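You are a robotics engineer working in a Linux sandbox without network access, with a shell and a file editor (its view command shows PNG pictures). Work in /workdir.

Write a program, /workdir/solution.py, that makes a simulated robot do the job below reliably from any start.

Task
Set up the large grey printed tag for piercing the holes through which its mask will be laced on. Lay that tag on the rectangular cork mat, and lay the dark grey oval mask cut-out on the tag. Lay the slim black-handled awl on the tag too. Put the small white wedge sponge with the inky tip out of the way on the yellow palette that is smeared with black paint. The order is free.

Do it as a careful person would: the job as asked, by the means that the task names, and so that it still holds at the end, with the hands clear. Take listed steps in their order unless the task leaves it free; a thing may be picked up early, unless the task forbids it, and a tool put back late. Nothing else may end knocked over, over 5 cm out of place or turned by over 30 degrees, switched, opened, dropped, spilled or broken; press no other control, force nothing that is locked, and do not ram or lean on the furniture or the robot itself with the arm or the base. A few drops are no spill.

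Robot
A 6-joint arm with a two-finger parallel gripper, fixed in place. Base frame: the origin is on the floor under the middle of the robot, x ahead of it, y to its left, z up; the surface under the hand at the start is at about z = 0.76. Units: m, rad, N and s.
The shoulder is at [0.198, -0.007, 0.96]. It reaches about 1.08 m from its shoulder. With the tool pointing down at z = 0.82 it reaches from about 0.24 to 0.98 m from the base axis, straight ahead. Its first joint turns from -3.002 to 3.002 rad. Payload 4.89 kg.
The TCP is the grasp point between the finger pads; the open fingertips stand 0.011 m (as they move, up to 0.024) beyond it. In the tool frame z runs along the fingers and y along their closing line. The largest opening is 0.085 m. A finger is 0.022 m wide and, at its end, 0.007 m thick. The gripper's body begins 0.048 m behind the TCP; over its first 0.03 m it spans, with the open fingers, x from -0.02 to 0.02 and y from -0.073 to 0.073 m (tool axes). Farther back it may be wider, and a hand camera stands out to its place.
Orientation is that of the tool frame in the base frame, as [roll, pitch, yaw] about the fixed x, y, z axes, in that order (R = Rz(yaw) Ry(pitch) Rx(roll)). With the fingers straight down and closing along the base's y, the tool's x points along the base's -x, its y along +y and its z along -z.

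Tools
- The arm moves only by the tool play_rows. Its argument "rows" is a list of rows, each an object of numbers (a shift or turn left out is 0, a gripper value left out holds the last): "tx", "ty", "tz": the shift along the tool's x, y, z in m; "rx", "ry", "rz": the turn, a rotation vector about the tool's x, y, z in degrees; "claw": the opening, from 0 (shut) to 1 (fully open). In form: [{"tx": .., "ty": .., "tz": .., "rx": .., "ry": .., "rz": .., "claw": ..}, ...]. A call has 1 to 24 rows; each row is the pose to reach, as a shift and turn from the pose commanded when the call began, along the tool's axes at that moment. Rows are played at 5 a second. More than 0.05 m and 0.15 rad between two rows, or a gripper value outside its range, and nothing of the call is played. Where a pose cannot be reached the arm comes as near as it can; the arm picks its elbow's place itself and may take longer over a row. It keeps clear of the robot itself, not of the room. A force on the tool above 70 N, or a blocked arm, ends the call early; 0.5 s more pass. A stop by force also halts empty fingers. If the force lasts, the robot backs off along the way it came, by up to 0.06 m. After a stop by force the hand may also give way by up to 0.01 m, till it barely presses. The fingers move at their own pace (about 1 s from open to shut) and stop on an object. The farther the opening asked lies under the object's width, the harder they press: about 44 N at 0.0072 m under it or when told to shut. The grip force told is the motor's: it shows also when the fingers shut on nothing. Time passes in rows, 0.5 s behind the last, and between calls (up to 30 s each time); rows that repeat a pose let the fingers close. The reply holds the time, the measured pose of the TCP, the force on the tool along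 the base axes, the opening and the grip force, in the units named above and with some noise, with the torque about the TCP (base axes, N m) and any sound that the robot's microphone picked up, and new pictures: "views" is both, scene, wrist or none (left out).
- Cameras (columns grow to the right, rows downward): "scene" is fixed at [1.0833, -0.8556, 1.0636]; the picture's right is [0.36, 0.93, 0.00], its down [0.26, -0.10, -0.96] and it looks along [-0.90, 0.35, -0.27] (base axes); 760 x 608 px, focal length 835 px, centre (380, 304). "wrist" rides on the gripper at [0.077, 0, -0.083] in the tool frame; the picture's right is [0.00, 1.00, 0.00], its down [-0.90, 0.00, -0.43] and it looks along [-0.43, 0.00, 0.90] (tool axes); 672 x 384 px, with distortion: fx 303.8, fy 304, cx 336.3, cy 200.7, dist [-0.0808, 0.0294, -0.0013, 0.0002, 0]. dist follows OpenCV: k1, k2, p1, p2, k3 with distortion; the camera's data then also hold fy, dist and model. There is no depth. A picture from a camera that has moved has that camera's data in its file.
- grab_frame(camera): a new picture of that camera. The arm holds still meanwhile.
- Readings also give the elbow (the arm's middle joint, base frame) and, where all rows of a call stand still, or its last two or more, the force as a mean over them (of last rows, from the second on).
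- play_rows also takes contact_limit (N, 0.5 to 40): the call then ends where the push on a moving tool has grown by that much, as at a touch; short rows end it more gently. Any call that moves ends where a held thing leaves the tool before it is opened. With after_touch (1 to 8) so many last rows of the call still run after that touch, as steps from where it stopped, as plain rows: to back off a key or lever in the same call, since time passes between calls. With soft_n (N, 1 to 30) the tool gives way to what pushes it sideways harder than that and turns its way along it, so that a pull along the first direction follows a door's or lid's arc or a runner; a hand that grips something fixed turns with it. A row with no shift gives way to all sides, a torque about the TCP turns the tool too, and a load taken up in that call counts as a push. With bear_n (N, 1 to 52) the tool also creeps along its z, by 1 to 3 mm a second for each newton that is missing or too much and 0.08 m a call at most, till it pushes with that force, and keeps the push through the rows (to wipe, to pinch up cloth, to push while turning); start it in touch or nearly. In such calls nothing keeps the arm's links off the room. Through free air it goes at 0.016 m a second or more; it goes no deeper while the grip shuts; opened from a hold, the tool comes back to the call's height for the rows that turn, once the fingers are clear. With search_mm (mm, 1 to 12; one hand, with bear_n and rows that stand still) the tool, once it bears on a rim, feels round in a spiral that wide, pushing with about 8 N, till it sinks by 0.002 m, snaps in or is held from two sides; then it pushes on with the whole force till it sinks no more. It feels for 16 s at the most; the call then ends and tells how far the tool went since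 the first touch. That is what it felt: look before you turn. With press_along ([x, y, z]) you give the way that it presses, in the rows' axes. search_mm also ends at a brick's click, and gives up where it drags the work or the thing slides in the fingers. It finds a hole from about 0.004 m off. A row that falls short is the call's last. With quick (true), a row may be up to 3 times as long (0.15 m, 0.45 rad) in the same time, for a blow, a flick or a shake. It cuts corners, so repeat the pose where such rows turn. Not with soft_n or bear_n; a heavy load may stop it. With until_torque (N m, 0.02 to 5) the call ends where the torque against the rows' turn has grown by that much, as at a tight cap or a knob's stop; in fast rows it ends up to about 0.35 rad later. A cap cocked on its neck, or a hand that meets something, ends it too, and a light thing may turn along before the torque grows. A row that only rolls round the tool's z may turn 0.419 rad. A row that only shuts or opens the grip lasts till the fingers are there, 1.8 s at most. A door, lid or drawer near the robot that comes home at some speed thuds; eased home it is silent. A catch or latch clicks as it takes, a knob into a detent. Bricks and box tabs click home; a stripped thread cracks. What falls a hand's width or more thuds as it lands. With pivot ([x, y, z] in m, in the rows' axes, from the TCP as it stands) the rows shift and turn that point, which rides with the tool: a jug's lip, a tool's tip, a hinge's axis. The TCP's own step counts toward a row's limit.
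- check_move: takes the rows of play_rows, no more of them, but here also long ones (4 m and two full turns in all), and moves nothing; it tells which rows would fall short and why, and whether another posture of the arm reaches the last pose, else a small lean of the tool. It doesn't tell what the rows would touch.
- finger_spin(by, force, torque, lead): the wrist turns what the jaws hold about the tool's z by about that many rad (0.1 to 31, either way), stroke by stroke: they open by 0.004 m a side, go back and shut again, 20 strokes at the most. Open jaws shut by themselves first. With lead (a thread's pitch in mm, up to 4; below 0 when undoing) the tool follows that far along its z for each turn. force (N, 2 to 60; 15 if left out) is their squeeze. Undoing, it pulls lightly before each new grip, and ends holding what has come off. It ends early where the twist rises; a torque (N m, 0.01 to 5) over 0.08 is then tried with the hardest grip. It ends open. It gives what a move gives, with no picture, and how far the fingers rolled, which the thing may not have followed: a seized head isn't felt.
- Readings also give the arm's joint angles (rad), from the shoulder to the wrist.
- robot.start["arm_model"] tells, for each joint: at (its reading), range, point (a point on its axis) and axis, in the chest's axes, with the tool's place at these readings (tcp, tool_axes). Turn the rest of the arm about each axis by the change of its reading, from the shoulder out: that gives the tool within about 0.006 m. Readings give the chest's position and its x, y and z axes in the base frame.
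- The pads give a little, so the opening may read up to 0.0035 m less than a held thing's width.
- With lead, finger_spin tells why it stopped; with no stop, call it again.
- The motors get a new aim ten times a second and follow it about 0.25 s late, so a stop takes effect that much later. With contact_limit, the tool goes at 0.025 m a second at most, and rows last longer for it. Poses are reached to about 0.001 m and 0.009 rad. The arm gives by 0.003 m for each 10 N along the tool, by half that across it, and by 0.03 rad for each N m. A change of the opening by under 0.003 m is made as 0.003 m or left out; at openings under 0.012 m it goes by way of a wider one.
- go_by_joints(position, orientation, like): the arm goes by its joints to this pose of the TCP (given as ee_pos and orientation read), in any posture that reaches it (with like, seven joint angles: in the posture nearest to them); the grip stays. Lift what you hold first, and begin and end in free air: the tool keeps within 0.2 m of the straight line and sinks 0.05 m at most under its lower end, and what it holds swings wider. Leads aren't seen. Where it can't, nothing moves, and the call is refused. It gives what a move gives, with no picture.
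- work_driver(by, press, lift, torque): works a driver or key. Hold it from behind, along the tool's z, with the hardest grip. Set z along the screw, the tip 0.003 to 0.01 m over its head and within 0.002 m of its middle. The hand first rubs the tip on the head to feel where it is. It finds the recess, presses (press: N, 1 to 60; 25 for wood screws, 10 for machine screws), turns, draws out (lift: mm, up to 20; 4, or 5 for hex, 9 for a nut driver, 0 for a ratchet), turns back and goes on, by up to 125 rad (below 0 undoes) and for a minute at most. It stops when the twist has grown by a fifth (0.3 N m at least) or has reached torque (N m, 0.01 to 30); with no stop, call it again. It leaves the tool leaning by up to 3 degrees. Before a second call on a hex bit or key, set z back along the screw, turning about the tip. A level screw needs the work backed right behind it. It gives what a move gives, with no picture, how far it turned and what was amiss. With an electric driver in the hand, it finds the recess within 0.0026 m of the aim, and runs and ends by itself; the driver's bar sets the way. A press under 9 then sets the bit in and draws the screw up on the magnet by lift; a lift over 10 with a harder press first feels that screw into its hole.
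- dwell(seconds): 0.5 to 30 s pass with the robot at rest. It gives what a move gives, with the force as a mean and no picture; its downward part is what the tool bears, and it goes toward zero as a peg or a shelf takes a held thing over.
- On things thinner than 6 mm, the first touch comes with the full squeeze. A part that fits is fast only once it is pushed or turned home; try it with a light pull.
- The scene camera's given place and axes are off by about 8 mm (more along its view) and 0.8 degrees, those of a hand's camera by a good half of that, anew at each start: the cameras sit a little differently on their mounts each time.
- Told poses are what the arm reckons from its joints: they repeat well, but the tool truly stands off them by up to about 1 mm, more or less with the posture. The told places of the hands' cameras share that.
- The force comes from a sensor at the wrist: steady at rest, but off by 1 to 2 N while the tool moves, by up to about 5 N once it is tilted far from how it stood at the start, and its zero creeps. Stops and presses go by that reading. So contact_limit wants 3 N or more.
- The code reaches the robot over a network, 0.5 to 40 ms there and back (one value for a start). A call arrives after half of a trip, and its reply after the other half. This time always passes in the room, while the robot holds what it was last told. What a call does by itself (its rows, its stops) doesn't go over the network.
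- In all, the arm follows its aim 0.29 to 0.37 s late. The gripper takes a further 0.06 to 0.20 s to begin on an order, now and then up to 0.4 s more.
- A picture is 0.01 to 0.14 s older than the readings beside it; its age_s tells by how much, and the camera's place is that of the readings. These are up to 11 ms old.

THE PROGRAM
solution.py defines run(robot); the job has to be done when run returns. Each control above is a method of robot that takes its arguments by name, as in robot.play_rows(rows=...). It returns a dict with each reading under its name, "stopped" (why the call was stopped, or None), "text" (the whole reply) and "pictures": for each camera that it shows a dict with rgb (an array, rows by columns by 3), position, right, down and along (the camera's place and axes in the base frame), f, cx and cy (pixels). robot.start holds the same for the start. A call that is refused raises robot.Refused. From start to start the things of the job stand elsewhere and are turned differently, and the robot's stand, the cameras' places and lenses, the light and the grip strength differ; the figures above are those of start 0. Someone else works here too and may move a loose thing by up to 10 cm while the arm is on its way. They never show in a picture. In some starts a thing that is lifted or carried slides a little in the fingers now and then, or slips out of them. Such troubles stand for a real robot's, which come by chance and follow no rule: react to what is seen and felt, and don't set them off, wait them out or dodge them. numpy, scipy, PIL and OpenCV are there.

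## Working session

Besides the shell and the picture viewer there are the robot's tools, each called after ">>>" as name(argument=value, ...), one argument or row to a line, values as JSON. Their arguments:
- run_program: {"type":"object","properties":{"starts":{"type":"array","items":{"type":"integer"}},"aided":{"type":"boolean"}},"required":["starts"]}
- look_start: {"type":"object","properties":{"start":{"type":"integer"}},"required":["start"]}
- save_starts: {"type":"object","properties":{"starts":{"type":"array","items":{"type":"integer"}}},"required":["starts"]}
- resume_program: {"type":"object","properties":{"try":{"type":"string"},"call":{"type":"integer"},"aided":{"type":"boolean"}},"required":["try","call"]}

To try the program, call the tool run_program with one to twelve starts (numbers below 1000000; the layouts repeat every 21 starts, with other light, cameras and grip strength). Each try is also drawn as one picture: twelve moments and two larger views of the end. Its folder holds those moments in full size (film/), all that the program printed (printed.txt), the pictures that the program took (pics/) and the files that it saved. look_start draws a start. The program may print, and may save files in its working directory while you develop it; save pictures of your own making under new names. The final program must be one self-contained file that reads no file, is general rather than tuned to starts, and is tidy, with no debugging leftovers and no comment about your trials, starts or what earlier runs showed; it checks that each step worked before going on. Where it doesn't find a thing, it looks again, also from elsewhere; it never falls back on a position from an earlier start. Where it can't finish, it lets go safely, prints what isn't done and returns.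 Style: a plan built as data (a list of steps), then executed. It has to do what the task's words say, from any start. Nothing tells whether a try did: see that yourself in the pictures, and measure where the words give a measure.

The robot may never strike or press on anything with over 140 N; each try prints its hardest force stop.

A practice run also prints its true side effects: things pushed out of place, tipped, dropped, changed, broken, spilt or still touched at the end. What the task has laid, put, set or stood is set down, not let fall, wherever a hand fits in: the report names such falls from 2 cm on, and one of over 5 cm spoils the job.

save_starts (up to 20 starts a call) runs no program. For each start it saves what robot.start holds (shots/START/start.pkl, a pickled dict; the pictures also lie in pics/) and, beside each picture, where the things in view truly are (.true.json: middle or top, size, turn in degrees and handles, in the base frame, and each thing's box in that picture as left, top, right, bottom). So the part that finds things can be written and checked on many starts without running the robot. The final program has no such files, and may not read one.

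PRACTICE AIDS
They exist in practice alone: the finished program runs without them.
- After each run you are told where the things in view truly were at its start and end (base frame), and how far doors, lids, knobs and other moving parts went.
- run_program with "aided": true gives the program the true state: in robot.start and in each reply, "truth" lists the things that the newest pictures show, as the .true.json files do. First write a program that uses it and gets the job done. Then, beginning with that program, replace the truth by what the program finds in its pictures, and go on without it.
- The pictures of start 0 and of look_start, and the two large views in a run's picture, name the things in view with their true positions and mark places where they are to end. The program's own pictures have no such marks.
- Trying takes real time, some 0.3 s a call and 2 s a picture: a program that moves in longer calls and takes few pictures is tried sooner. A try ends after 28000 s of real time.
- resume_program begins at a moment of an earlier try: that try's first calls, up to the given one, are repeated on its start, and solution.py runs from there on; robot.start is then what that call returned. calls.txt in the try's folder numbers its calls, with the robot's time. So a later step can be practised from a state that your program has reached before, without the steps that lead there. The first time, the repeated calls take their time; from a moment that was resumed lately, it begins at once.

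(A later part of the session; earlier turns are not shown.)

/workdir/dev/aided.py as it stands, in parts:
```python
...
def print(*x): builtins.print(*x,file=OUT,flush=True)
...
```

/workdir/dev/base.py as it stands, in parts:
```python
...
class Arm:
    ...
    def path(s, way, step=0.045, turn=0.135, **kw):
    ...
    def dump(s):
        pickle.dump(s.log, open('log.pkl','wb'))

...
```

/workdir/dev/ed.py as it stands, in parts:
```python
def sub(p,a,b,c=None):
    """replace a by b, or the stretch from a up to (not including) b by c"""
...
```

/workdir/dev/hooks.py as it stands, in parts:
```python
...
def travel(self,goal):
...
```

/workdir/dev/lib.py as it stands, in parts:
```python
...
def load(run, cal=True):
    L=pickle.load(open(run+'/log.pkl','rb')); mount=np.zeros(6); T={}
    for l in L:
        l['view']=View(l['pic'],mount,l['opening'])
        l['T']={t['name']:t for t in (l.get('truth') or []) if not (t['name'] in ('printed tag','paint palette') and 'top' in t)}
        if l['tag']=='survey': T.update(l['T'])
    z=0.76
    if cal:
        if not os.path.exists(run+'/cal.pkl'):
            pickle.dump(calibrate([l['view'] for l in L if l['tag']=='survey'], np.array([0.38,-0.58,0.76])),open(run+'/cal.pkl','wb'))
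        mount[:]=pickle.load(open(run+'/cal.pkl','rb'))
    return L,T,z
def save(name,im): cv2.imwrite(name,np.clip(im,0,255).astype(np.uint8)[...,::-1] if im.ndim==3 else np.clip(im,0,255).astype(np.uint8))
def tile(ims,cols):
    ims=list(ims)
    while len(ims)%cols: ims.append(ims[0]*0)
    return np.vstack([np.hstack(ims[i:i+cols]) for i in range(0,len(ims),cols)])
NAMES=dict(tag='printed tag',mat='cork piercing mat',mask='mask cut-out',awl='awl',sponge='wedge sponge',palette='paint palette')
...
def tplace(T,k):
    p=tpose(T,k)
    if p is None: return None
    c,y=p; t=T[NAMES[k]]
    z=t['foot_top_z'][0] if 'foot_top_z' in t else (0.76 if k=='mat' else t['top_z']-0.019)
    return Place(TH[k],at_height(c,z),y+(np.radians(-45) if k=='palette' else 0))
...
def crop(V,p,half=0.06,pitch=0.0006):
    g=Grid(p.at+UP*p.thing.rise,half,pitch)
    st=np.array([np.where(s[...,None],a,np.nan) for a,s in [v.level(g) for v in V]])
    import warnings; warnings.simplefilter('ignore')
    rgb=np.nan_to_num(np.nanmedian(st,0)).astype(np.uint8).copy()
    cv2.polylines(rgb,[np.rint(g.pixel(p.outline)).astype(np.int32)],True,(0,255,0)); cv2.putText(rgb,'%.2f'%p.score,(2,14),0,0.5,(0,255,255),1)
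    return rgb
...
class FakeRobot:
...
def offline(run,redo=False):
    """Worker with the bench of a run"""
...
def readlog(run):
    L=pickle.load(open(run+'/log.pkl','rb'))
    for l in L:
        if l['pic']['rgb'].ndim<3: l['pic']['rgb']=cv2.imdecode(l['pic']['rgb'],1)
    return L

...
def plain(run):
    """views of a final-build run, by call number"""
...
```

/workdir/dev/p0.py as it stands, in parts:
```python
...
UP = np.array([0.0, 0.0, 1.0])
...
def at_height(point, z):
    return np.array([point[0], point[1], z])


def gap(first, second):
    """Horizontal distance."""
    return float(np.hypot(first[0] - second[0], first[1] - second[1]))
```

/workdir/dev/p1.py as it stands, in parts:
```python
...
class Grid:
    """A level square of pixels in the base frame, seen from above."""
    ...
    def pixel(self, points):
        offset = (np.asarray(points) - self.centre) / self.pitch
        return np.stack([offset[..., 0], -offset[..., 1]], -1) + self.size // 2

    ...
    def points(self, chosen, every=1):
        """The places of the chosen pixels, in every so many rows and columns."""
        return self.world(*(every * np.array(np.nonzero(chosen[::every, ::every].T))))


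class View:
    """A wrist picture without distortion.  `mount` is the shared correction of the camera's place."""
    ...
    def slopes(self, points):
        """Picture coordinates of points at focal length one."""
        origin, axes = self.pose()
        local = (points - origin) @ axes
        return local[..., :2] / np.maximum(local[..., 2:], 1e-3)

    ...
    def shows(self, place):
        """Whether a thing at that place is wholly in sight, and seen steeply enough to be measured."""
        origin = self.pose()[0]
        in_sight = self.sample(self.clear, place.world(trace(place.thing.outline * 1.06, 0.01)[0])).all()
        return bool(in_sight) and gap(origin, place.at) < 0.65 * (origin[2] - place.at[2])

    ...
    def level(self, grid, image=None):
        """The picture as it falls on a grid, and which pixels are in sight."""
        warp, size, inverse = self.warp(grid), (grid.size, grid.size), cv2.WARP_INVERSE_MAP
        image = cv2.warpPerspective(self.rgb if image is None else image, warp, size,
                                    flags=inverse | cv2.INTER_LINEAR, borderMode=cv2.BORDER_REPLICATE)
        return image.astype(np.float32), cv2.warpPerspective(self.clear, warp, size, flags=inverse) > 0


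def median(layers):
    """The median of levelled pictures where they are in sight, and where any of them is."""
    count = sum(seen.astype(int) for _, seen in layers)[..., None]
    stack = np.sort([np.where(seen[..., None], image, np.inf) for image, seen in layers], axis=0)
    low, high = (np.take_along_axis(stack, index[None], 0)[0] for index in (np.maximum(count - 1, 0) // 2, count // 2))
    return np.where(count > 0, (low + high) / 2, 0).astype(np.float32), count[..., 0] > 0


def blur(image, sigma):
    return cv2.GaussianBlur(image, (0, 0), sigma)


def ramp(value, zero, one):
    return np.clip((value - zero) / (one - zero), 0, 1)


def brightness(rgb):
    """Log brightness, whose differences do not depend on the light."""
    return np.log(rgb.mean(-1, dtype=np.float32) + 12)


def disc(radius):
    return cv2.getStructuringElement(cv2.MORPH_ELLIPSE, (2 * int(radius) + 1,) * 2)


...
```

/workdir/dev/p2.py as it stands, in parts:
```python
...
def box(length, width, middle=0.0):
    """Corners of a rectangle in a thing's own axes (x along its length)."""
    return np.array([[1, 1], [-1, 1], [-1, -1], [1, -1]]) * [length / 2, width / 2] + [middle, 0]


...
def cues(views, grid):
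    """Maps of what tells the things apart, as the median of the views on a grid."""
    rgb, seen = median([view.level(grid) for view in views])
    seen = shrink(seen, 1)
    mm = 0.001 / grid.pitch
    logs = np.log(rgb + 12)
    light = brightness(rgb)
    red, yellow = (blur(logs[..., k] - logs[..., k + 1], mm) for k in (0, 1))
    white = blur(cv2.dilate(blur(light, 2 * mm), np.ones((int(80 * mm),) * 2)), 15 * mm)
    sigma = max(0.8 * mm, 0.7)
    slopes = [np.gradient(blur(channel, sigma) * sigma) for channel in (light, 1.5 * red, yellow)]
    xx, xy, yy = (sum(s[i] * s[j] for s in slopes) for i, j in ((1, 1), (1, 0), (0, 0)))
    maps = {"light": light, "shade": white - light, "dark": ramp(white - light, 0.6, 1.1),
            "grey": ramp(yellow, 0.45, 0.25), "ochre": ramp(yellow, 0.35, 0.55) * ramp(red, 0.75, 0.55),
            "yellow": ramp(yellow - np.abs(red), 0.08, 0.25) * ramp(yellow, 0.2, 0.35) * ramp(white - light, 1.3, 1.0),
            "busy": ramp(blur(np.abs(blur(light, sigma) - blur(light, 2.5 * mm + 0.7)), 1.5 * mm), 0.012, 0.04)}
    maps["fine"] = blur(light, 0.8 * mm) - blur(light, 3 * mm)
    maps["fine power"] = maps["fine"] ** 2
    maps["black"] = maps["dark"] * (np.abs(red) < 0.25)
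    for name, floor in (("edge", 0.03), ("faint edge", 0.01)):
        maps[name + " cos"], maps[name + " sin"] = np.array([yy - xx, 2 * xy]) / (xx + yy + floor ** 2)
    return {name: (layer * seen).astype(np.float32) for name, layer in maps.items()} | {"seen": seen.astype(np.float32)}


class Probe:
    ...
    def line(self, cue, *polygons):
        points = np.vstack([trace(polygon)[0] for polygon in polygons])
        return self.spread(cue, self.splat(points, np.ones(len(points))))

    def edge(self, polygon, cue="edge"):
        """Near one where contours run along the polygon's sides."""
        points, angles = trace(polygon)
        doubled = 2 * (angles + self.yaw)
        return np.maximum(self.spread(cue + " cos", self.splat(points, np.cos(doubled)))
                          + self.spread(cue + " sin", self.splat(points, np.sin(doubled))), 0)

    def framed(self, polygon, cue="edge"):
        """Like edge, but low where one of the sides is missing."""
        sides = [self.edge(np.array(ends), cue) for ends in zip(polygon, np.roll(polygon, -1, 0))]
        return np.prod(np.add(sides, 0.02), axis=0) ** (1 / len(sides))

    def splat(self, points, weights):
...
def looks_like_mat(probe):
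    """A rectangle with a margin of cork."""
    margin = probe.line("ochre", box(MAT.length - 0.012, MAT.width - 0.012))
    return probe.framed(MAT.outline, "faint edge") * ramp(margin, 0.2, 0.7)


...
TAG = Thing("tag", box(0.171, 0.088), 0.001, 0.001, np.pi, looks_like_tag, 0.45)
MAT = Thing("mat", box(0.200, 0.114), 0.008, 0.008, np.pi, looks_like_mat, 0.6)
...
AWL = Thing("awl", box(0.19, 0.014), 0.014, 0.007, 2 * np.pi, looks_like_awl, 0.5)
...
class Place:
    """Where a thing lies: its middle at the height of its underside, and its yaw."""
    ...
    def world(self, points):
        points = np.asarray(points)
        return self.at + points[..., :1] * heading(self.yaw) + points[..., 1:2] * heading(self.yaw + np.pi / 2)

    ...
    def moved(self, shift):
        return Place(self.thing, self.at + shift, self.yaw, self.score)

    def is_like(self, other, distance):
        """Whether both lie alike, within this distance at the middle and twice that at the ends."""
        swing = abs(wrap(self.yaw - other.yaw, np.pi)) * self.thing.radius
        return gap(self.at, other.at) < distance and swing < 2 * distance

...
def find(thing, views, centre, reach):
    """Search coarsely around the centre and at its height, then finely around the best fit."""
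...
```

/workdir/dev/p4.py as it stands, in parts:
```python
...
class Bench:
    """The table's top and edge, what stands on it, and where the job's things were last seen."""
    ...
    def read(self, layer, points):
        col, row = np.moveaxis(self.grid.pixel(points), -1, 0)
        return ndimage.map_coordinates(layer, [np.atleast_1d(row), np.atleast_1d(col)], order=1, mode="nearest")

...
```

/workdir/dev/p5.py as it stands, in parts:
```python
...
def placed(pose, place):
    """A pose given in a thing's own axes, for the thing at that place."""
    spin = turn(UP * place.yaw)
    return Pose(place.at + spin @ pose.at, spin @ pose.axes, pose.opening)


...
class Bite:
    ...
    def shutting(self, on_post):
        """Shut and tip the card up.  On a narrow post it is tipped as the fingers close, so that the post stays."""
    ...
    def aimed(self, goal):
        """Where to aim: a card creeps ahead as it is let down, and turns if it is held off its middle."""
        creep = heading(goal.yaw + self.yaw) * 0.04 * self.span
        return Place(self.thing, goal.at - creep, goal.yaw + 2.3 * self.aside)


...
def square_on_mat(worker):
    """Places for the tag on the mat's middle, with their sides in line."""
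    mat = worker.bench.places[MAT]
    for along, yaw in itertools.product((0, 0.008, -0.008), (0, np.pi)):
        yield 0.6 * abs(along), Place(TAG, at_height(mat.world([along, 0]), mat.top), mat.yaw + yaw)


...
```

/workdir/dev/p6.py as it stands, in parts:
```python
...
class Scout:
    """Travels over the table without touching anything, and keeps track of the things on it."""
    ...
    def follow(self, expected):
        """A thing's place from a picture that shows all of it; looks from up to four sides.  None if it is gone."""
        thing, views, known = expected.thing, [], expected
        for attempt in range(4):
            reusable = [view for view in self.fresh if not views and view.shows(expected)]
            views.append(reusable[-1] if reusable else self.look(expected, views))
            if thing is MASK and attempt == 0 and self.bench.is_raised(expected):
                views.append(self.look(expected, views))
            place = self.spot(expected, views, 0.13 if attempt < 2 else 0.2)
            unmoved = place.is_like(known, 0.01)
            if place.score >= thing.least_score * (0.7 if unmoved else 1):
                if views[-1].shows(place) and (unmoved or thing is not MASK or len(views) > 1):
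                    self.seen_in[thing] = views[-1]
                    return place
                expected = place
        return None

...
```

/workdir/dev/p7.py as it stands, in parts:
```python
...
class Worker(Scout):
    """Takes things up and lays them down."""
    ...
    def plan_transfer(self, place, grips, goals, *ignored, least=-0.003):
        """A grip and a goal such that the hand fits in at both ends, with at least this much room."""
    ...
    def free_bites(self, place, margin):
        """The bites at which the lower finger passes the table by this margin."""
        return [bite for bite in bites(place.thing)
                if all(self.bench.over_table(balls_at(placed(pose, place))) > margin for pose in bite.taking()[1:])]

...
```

View /tmp/b.png

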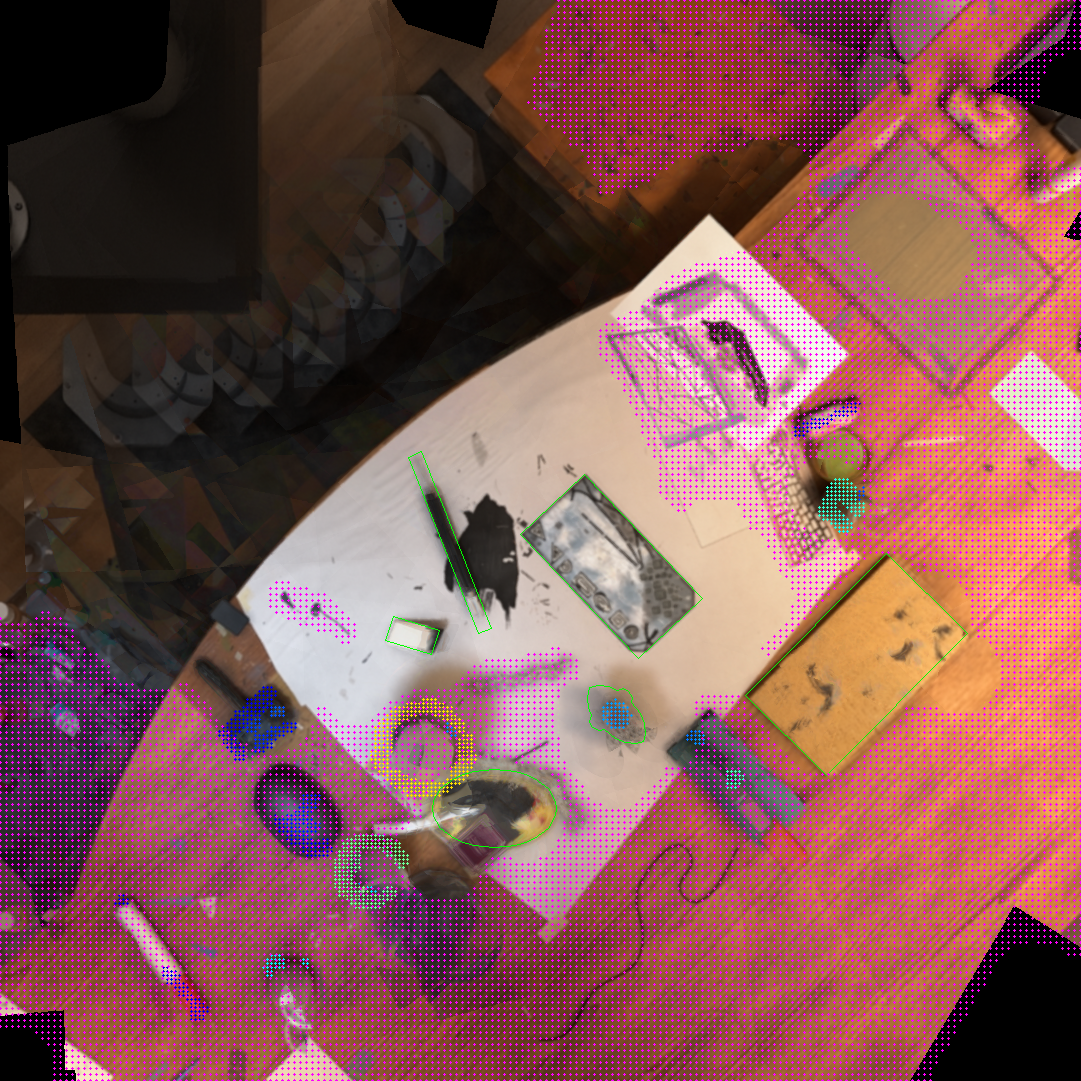

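```bash
cd /workdir && nproc && free -g | head -2 && ls runs/*/log.pkl | sed 's#runs/##; s#/log.pkl##' | tr '\n' ' '; cat > dev/matset.py <<'E'
exec(open('/workdir/dev/lib.py').read())
out=[]
for run in sorted(glob.glob('/workdir/runs/03[5-9]*')+glob.glob('/workdir/runs/04[0-7]*')):
    if not os.path.exists(run+'/log.pkl'): continue
    L=pickle.load(open(run+'/log.pkl','rb'))
    if not L or 'mount' not in L[-1]: continue
    bare=cov=None
    for l in L:
        if l.get('tag')!='look' or not l.get('truth') or l['opening']<0.08: continue
        T={t['name']:t for t in l['truth'] if not (t['name'] in ('printed tag','paint palette') and 'top' in t) and not (t['name']=='cork piercing mat' and 'centre' in t)}
        if NAMES['mat'] not in T: continue
        m=tplace(T,'mat'); 
        if gap(l['pic']['position'],m.at)>0.15: continue
        t=tplace(T,'tag') if NAMES['tag'] in T else None
        on=t is not None and gap(t.at,m.at)<0.02
        if (on and cov is None) or (not on and bare is None):
            pic=dict(l['pic']); 
            if pic['rgb'].ndim<3: pic['rgb']=cv2.imdecode(pic['rgb'],1)
            if not View(pic,l['mount'],l['opening']).shows(m): continue
            rec=dict(pic=pic,mount=l['mount'],mat=(m.at,m.yaw),tag=t and (t.at,t.yaw))
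            if on: cov=rec
            else: bare=rec
    if bare and cov: out.append((run[14:],bare,cov))
print(len(out),[o[0] for o in out]); pickle.dump(out,open('/tmp/matset.pkl','wb'))
E
time python3 dev/matset.py
```

```text
2
               total        used        free      shared  buff/cache   available
Mem:               3           0           3           0           0           3
003_start0 004_start0 005_start0 008_start0 009_start0 010_start20 011_start1 011_start11 011_start15 011_start2 011_start4 011_start6 011_start7 011_start9 014_start15 014_start16 014_start4 014_start6 014_start9 015_start15 016_start15 017_start15 018_start12 018_start20 018_start3 018_start8 018_start9 019_start110 019_start112 019_start113 019_start114 019_start116 019_start118 019_start122 025_start134 025_start136 025_start137 029_start137 030_start134 031_start138 031_start139 031_start140 031_start141 031_start142 031_start143 031_start144 031_start145 032_start137 034_start137 035_start146 035_start147 035_start148 035_start149 035_start150 035_start151 036_start152 036_start153 036_start154 036_start155 036_start156 036_start157 037_start158 037_start159 037_start160 037_start161 037_start162 037_start163 037_start164 037_start165 038_start166 038_start167 038_start168 038_start169 038_start170 038_start179 038_start183 038_start185 046_start171 046_start172 046_start173 046_start174 047_start173 047_start175 047_start176 047_start177 047_start178 047_start180 047_start181 047_start182 051_start173 051_start175 051_start190 051_start191 051_start216 051_start217 054_start175 054_start216 055_start175 056_start216 36 ['035_start146', '035_start147', '035_start148', '035_start149', '035_start150', '035_start151', '036_start152', '036_start153', '036_start154', '036_start155',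 '036_start156', '036_start157', '037_start158', '037_start159', '037_start160', '037_start161', '037_start162', '037_start163', '037_start164', '037_start165', '038_start166', '038_start167', '038_start168', '038_start169', '038_start170', '038_start179', '038_start183', '038_start185', '047_start173', '047_start175', '047_start176', '047_start177', '047_start178', '047_start180', '047_start181', '047_start182']
real	0m2.505s
user	0m2.371s
sys	0m0.569s
```

```bash
cd /workdir && cat > dev/mattest.py <<'E'
exec(open('/workdir/dev/lib.py').read())
cv2.setNumThreads(1)
D=pickle.load(open('/tmp/matset.pkl','rb'))
def cases(per=2,seed=0):
    r=np.random.default_rng(seed)
    for name,bare,cov in D:
        vc=View(cov['pic'],cov['mount'],0.085); tc=Place(TAG,*cov['tag']); m=Place(MAT,*bare['mat'])
        for k in range(per):
            v=View(bare['pic'],bare['mount'],0.085)
            if k%2==0: off=[r.uniform(-.03,.03),r.choice([-1,1])*r.uniform(.012,.04)]; a=r.uniform(-.15,.15)
            else: off=[r.uniform(-.08,.08),r.uniform(-.06,.06)]; a=r.uniform(-.9,.9)
            t=Place(TAG,at_height(m.world(off),tc.at[2]),m.yaw+a)
            px=lambda view,P:(view.slopes(P)*view.LENS[0,0]+view.LENS[:2,2]).astype(np.float32)
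            H=cv2.getPerspectiveTransform(px(vc,tc.outline),px(v,t.outline))
            src=cv2.warpPerspective(vc.rgb,H,v.SIZE); al=np.zeros(v.rgb.shape[:2],np.uint8)
            P=t.world(np.array([[.0855,.032],[.0735,.044],[-.0855,.044],[-.0855,-.044],[.0735,-.044],[.0855,-.032]]))
            cv2.fillPoly(al,[np.rint(px(v,P)*16).astype(np.int32)],255,cv2.LINE_AA,4); al=blur(al/255.,0.7)[...,None]
            v.rgb=(src*al+v.rgb*(1-al)).astype(np.uint8)
            yield name,v,m,t
if __name__=='__main__':
    ims=[]
    for i,(n,v,m,t) in enumerate(cases()):
        near,far=(find(MAT,[v],m.at,r) for r in (0.012,0.13))
        p=near if near.is_like(m,0.01) and near.score>0.8*far.score else far
        print(n,i%2,'near %.2f far %.2f err %.0f'%(near.score,far.score,1000*gap(p.at,m.at)),'' if p.score>0.42 and p.is_like(m,0.005) else 'BAD')
        if i<24: ims.append(crop([v],p,0.16,0.0012))
    save('/tmp/t.png',tile(ims,6))
E
time python3 dev/mattest.py > /tmp/old.txt; grep -c BAD /tmp/old.txt; wc -l /tmp/old.txt; grep BAD /tmp/old.txt | head -40
```

```text
20
72 /tmp/old.txt
035_start148 0 near 0.36 far 0.27 err 1 BAD
035_start149 0 near 0.35 far 0.35 err 2 BAD
036_start153 1 near 0.40 far 0.40 err 0 BAD
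036_start154 0 near 0.42 far 0.42 err 0 BAD
036_start155 0 near 0.30 far 0.30 err 2 BAD
036_start156 1 near 0.25 far 0.24 err 1 BAD
037_start158 0 near 0.40 far 0.40 err 1 BAD
037_start159 1 near 0.23 far 0.29 err 89 BAD
037_start162 1 near 0.46 far 0.46 err 7 BAD
037_start163 1 near 0.36 far 0.36 err 1 BAD
037_start164 0 near 0.34 far 0.34 err 2 BAD
037_start165 1 near 0.23 far 0.23 err 3 BAD
038_start168 1 near 0.36 far 0.36 err 1 BAD
038_start169 0 near 0.31 far 0.31 err 7 BAD
038_start170 1 near 0.39 far 0.39 err 4 BAD
038_start179 1 near 0.40 far 0.40 err 2 BAD
038_start183 1 near 0.28 far 0.28 err 2 BAD
038_start185 0 near 0.31 far 0.32 err 3 BAD
038_start185 1 near 0.34 far 0.34 err 0 BAD
047_start173 0 near 0.20 far 0.22 err 6 BAD
real	4m47.079s
user	4m46.206s
sys	0m0.959s
```

View /tmp/t.png

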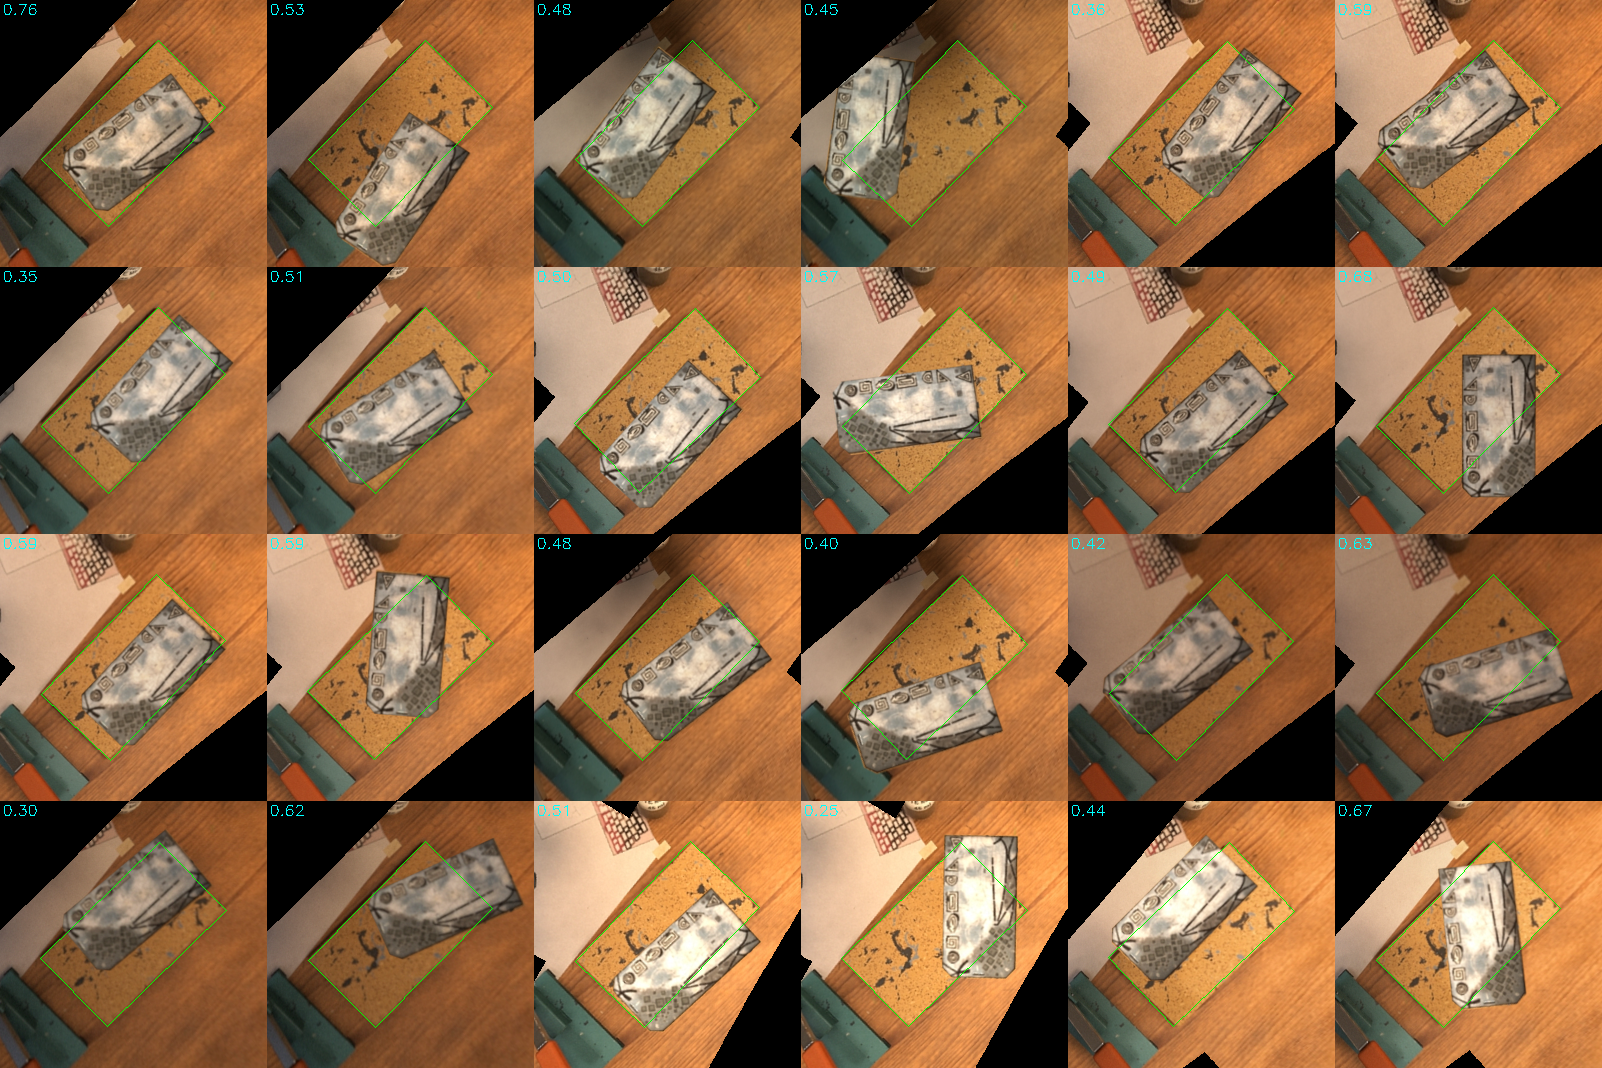

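```bash
cd /workdir && cp -r dev dev_bak_1900 && cat dev/ed.py && python3 - <<'E'
import re
p='/workdir/dev/p2.py'; s=open(p).read()
s=s.replace('''    maps["black"] = maps["dark"] * (np.abs(red) < 0.25)
''','''    maps["black"] = maps["dark"] * (np.abs(red) < 0.25)
    closed = cv2.morphologyEx(maps["grey"] * maps["busy"], cv2.MORPH_CLOSE, disc(12 * mm))
    maps["print"] = cv2.morphologyEx(closed * maps["grey"], cv2.MORPH_OPEN, disc(12 * mm))
''')
s=s.replace('''    def framed(self, polygon, cue="edge"):
        """Like edge, but low where one of the sides is missing."""
        sides = [self.edge(np.array(ends), cue) for ends in zip(polygon, np.roll(polygon, -1, 0))]
        return np.prod(np.add(sides, 0.02), axis=0) ** (1 / len(sides))
''','''    def framed(self, polygon, cue="edge", cover=None):
        """Like edge, but low where one of the sides is missing, unless the cover hides it."""
        sides = [np.array(ends) for ends in zip(polygon, np.roll(polygon, -1, 0))]
        found = [self.edge(side, cue) + (0.5 * self.line(cover, side) if cover else 0) for side in sides]
        return np.prod(np.add(found, 0.02), axis=0) ** (1 / len(sides))
''')
s=s.replace('''    """A rectangle with a margin of cork."""
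    margin = probe.line("ochre", box(MAT.length - 0.012, MAT.width - 0.012))
    return probe.framed(MAT.outline, "faint edge") * ramp(margin, 0.2, 0.7)
''','''    """A rectangle with a margin of cork, part of which the printed tag may hide."""
    margin = box(MAT.length - 0.012, MAT.width - 0.012)
    cork = probe.line("ochre", margin) / (1 - 0.8 * probe.line("print", margin))
    return probe.framed(MAT.outline, "faint edge", "print") * ramp(cork, 0.2, 0.7)
''')
open(p,'w').write(s)
p='/workdir/dev/mattest.py'; s=open(p).read()
s=s.replace('''        print(n,i%2,'near %.2f far %.2f err %.0f'%(near.score,far.score,1000*gap(p.at,m.at)),''','''        EXCL=m.at; false=find(MAT,[v],m.at,0.13); EXCL=None
        print(n,i%2,'near %.2f far %.2f false %.2f err %.0f'%(near.score,far.score,false.score,1000*gap(p.at,m.at)),''')
s=s.replace("if i<24: ims.append(crop([v],p,0.16,0.0012))","if i<12: g=Grid(p.at+UP*0.008,0.16,0.0012); ims+=[crop([v],false,0.16,0.0012),np.dstack([255*cues([v],g)['print']]*3)]")
open(p,'w').write(s)
E
time python3 dev/mattest.py > /tmp/new.txt; grep -c BAD /tmp/new.txt; grep BAD /tmp/new.txt | head -40; for c in 4 8 10; do awk -v c=$c '{print $c}' /tmp/new.txt | sort -n | awk '{a[NR]=$1} END{print a[1],a[4],a[int(NR/2)],a[NR-3],a[NR]}'; done
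```

```text
def sub(p,a,b,c=None):
    """replace a by b, or the stretch from a up to (not including) b by c"""
    p='/workdir/dev/'+p; s=open(p).read()
    assert s.count(a)==1,(s.count(a),a)
    if c is None: s=s.replace(a,b)
    else:
        i=s.index(a); j=s.index(b,i) if b else len(s); s=s[:i]+c+s[j:]
    open(p,'w').write(s)
Still running in the background as job /tmp/bash_jobs.1000/d1b21f485ab7 (pid 9261).
```

View /tmp/t.png

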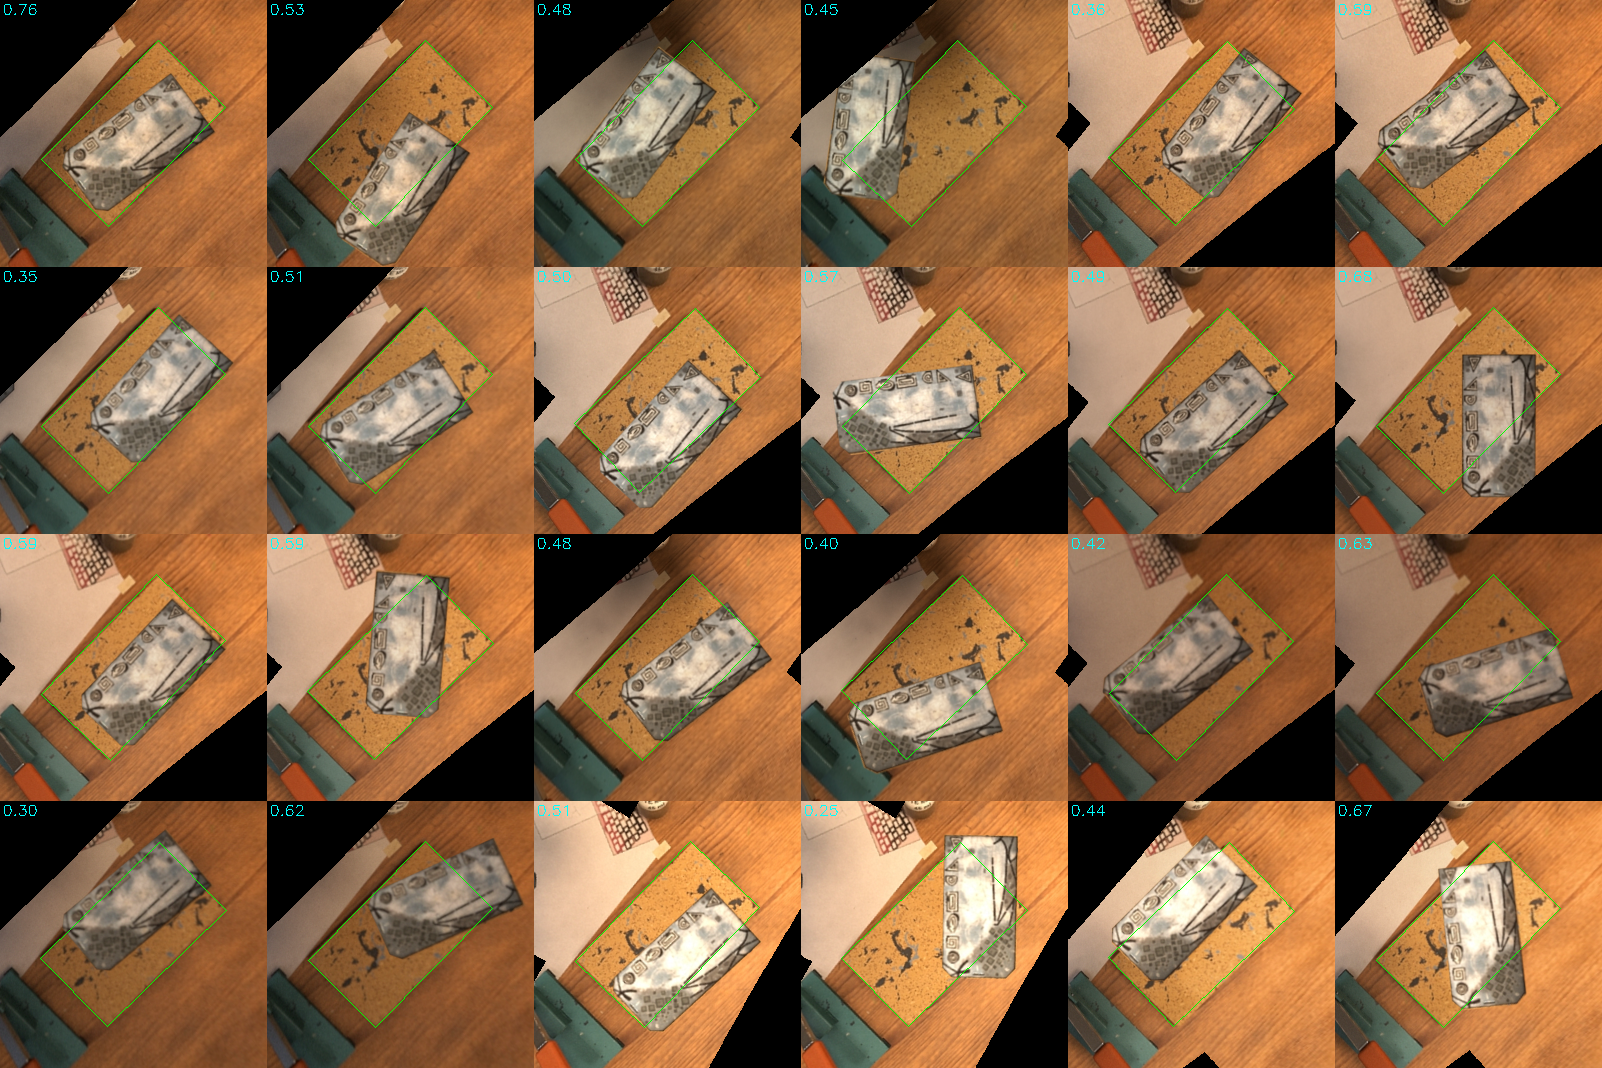

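```bash
tail -n +9 /tmp/bash_jobs.1000/d1b21f485ab7/stdout; cat /tmp/bash_jobs.1000/d1b21f485ab7/stderr
```

```text
1
047_start173 0 near 0.44 far 0.49 false 0.49 err 7 BAD
0.44 0.68 0.75 0.84 0.90
0.38 0.45 0.70 0.82 0.84
0 0 1 2 7

real	11m18.615s
user	11m17.599s
sys	0m1.019s
```

View /tmp/t.png

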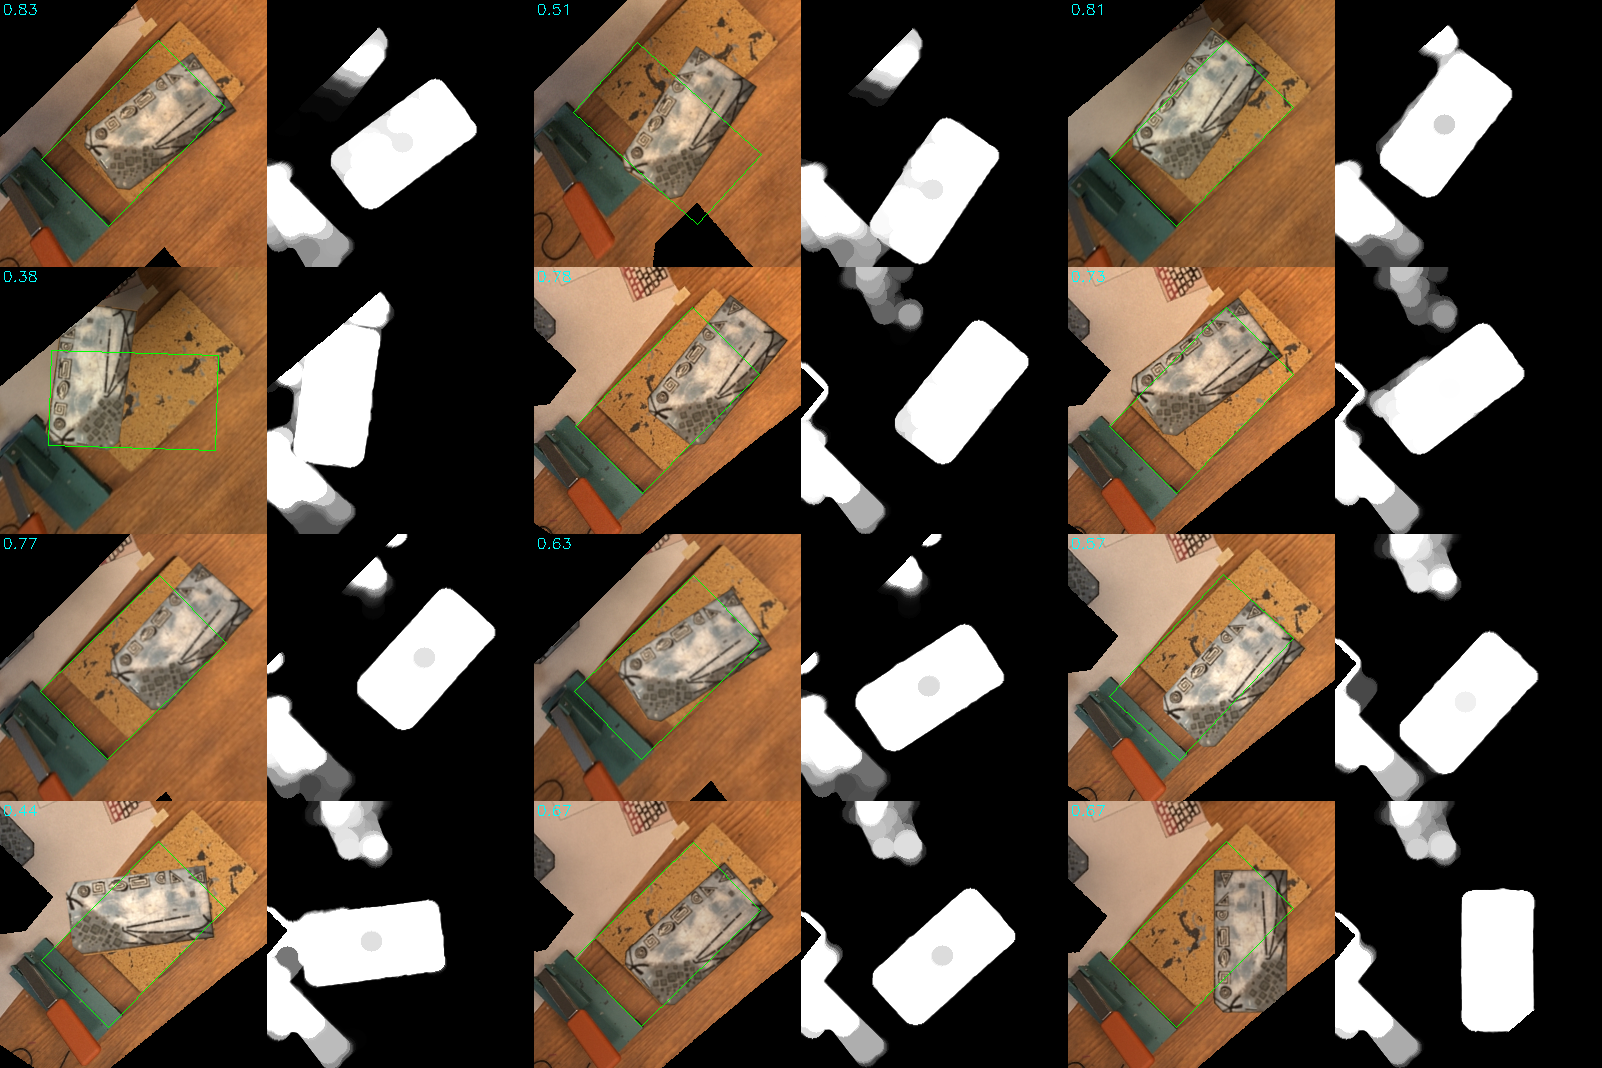

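```bash
cd /workdir && cp dev_bak_1900/p2.py dev/p2.py && python3 - <<'E'
import sys; sys.path.insert(0,'dev')
from ed import sub
sub('p6.py','''        thing, views, known = expected.thing, [], expected
''','''        thing, views, known = expected.thing, [], expected
        leniency = 0.35 if thing is MAT else 0.7    # for an unmoved thing; the tag may hide much of the mat's rim
''')
sub('p6.py','(0.7 if unmoved else 1)','(leniency if unmoved else 1)')
E
awk '{ok=($4>=0.21 && $8<=7); n+=ok; if(!ok) print} END{print n" of "NR" accepted from one look"}' /tmp/old.txt
cat > /tmp/m.py <<'E'
exec(open('/workdir/dev/lib.py').read())
V,S,c=plain('057_start240')
w=Worker(FakeRobot(240)); w.bench=Bench.__new__(Bench); w.bench.places={}; w.bench.table=0.76
m=find(MAT,[V[142]],np.array([0.76,-0.6,0.76]),0.13)
it=iter([161,164,166,168]); w.look=lambda *a:V[next(it)]
p=w.follow(m); print(p and (p.at,p.score))
E
python3 /tmp/m.py
```

```text
037_start159 1 near 0.23 far 0.29 err 89 BAD
047_start173 0 near 0.20 far 0.22 err 6 BAD
70 of 72 accepted from one look
  spot mat 0.22 [ 0.7724 -0.5824  0.76  ] 44
(array([ 0.7724, -0.5824,  0.76  ]), 0.21609415113925934)
```

```bash
cd /workdir && cat > dev/faint.py <<'E'
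exec(open('/workdir/dev/lib.py').read())
out=[]
for run in ['047_start173','047_start175','047_start176','047_start177','047_start178','047_start180','047_start181','047_start182','038_start168','038_start166']:
    L=readlog('/workdir/runs/'+run); mount=L[-1]['mount']
    V=[View(l['pic'],mount,l['opening']) for l in L if l['tag']=='survey']
    c=Scout(FakeRobot(int(run.split('start')[1]))).centre
    g=Grid(c,0.54,0.002); rgb,seen=median([v.level(g) for v in V])
    st=[t for l in L if l['tag']=='survey' for t in l['truth'] if t['name']=='leaf stencil'][0]
    out.append((run,c,rgb,st))
print(out[0][3]); pickle.dump(out,open('/tmp/faint.pkl','wb'))
E
python3 dev/faint.py; cat > /tmp/f.py <<'E'
exec(open('/workdir/dev/lib.py').read())
ims=[]
for run,c,rgb,st in pickle.load(open('/tmp/faint.pkl','rb')):
    g=Grid(c,0.54,0.002); light=brightness(rgb)
    d=blur(np.abs(blur(light, 0.6) - blur(light, 1.6)), 0.8)
    x,y=np.rint(g.pixel(np.array(st.get('centre',st.get('top'))))).astype(int)
    im=np.dstack([255*(d>0.0125),255*(d>0.005),255*(d>0.003)]).astype(np.uint8)
    ims.append(cv2.resize(im[y-60:y+120,x-110:x+70],None,fx=1.7,fy=1.7))
save('/tmp/t.png',tile(ims,5))
E
python3 /tmp/f.py
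```

```text
{'name': 'leaf stencil', 'centre': [0.52, -0.366, 0.761], 'corners': [[0.626, -0.447, 0.761], [0.53, -0.233, 0.761], [0.413, -0.285, 0.761], [0.509, -0.499, 0.76]], 'top_z': 0.761, 'own_corners': [[0.53, -0.233, 0.761], [0.413, -0.285, 0.761], [0.509, -0.499, 0.76], [0.626, -0.447, 0.761]], 'lies_open': 1.0}
```

View /tmp/t.png

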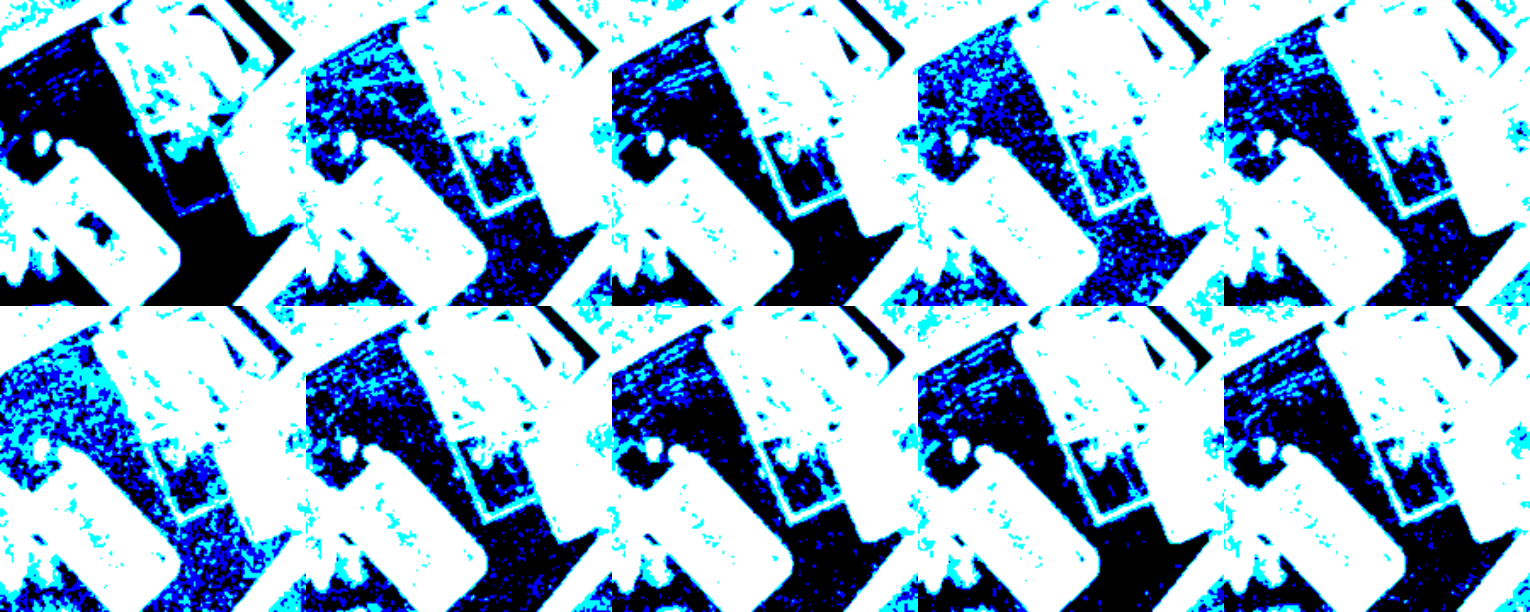

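```bash
cd /workdir && grep -h "^travel\|^plan tag" runs/047_start17[35678]/out.txt | head -12; cat > dev/carry.py <<'E'
exec(open('/workdir/dev/lib.py').read())
F={r:(c,rgb,st) for r,c,rgb,st in pickle.load(open('/tmp/faint.pkl','rb'))}
ims=[]
for run in sys.argv[1:]:
    w,L,V=offline(run); b=w.bench; c,rgb,st=F[run]
    place=b.places[TAG]; goals=list(square_on_mat(w))
    txt=open('/workdir/runs/'+run+'/out.txt').read().split('plan tag')[0]
    import re
    m=re.findall(r'spot tag [0-9.]+ \[ *([-0-9.]+) +([-0-9.]+) +([-0-9.]+) *\] (-?\d+)',txt)[-1]
    place=Place(TAG,np.array(m[:3],float),np.radians(float(m[3]))); b.places[TAG]=place
    m=re.findall(r'spot awl [0-9.]+ \[ *([-0-9.]+) +([-0-9.]+) +([-0-9.]+) *\] (-?\d+)',txt)
    if m: m=m[-1]; b.places[AWL]=Place(AWL,np.array(m[:3],float),np.radians(float(m[3])))
    grip,goal=w.plan_transfer(place,w.free_bites(place,0.004),goals)
    w.grip=grip; got=[]
    w.arm.move=lambda *way,**k:got.append(way); w.arm.settle=lambda:0
    g=Grid(c,0.54,0.002); im=np.clip(rgb,0,255).astype(np.uint8); im=cv2.resize(im,None,fx=2,fy=2)
    px=lambda P:np.rint(g.pixel(P)*2).astype(np.int32)
    cv2.polylines(im,[px(np.array(st['corners']))],True,(255,0,0))
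    for p in b.grid.points(b.litter>0.5,3): im[min(px(p)[1],len(im)-1),min(px(p)[0],len(im)-1)]=(255,0,255)
    base=Scout.overflight
    for wt,col in ((0,(0,0,255)),(0.5,(0,160,0))):
        w.overflight=lambda way:base(w,way)+wt*np.mean(b.read(b.litter,np.vstack([p.world(grip.load[:,:3]) for p in way])))
        w.arm.aim=placed(grip.shutting(False)[-1],place).moved(UP*0.028)
        w.travel(placed(grip.carrying,grip.aimed(goal)).moved(UP*0.025))
        P=np.array([p.world(grip.load[:,:3]).mean(0) for p in got[-1]]); cv2.polylines(im,[px(P)],False,col,2)
        for p in got[-1][::4]: cv2.polylines(im,[cv2.convexHull(px(p.world(grip.load[:,:3])))],True,col)
    x,y=px(np.array(st['centre'])); ims.append(im[y-60:y+400,x-260:x+240])
save('/tmp/t.png',tile(ims,3))
E
(time python3 dev/carry.py 047_start173 047_start175 047_start176 047_start177 047_start178 047_start180) 2>&1 | grep -v survey
```

```text
plan tag room 0.0140 cost 0.0025 bite 223 -0.049 -1 lay -45
travel [ 0.606 -0.622  0.857] lift 0.00 aside 0.00 room 0.025
travel [ 0.695 -0.605  0.85 ] lift 0.00 aside 0.04 room 0.023
travel [ 0.643 -0.596  0.82 ] lift 0.10 aside 0.00 room 0.029
travel [ 0.313 -0.75   0.822] lift 0.02 aside 0.08 room 0.011
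plan tag room 0.0140 cost 0.0025 bite 223 -0.049 -1 lay -45
travel [ 0.606 -0.624  0.858] lift 0.00 aside 0.00 room 0.025
travel [ 0.696 -0.61   0.851] lift 0.00 aside 0.04 room 0.022
travel [ 0.646 -0.601  0.82 ] lift 0.02 aside 0.04 room 0.018
travel [ 0.302 -0.751  0.822] lift 0.02 aside 0.12 room 0.008
travel [ 0.342 -0.511  0.811] lift 0.00 aside 0.04 room 0.025
plan tag room 0.0140 cost 0.0025 bite 223 -0.049 -1 lay -45
travel [ 0.606 -0.621  0.857] lift 0.00 aside 0.00 room 0.025
travel [ 0.606 -0.621  0.857] lift 0.00 aside 0.00 room 0.025
travel [ 0.608 -0.622  0.858] lift 0.00 aside 0.00 room 0.025
travel [ 0.608 -0.622  0.858] lift 0.00 aside 0.00 room 0.025
travel [ 0.677 -0.621  0.857] lift 0.00 aside 0.00 room 0.025
travel [ 0.677 -0.621  0.857] lift 0.00 aside 0.00 room 0.025
travel [ 0.712 -0.587  0.857] lift 0.00 aside 0.00 room 0.022
travel [ 0.712 -0.587  0.857] lift 0.00 aside 0.00 room 0.022
travel [ 0.641 -0.587  0.856] lift 0.00 aside 0.00 room 0.025
travel [ 0.641 -0.587  0.856] lift 0.00 aside 0.00 room 0.025
travel [ 0.607 -0.622  0.857] lift 0.00 aside 0.00 room 0.021
travel [ 0.607 -0.622  0.857] lift 0.00 aside 0.00 room 0.021

real	9m12.623s
user	9m24.036s
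sys	0m7.803s
```

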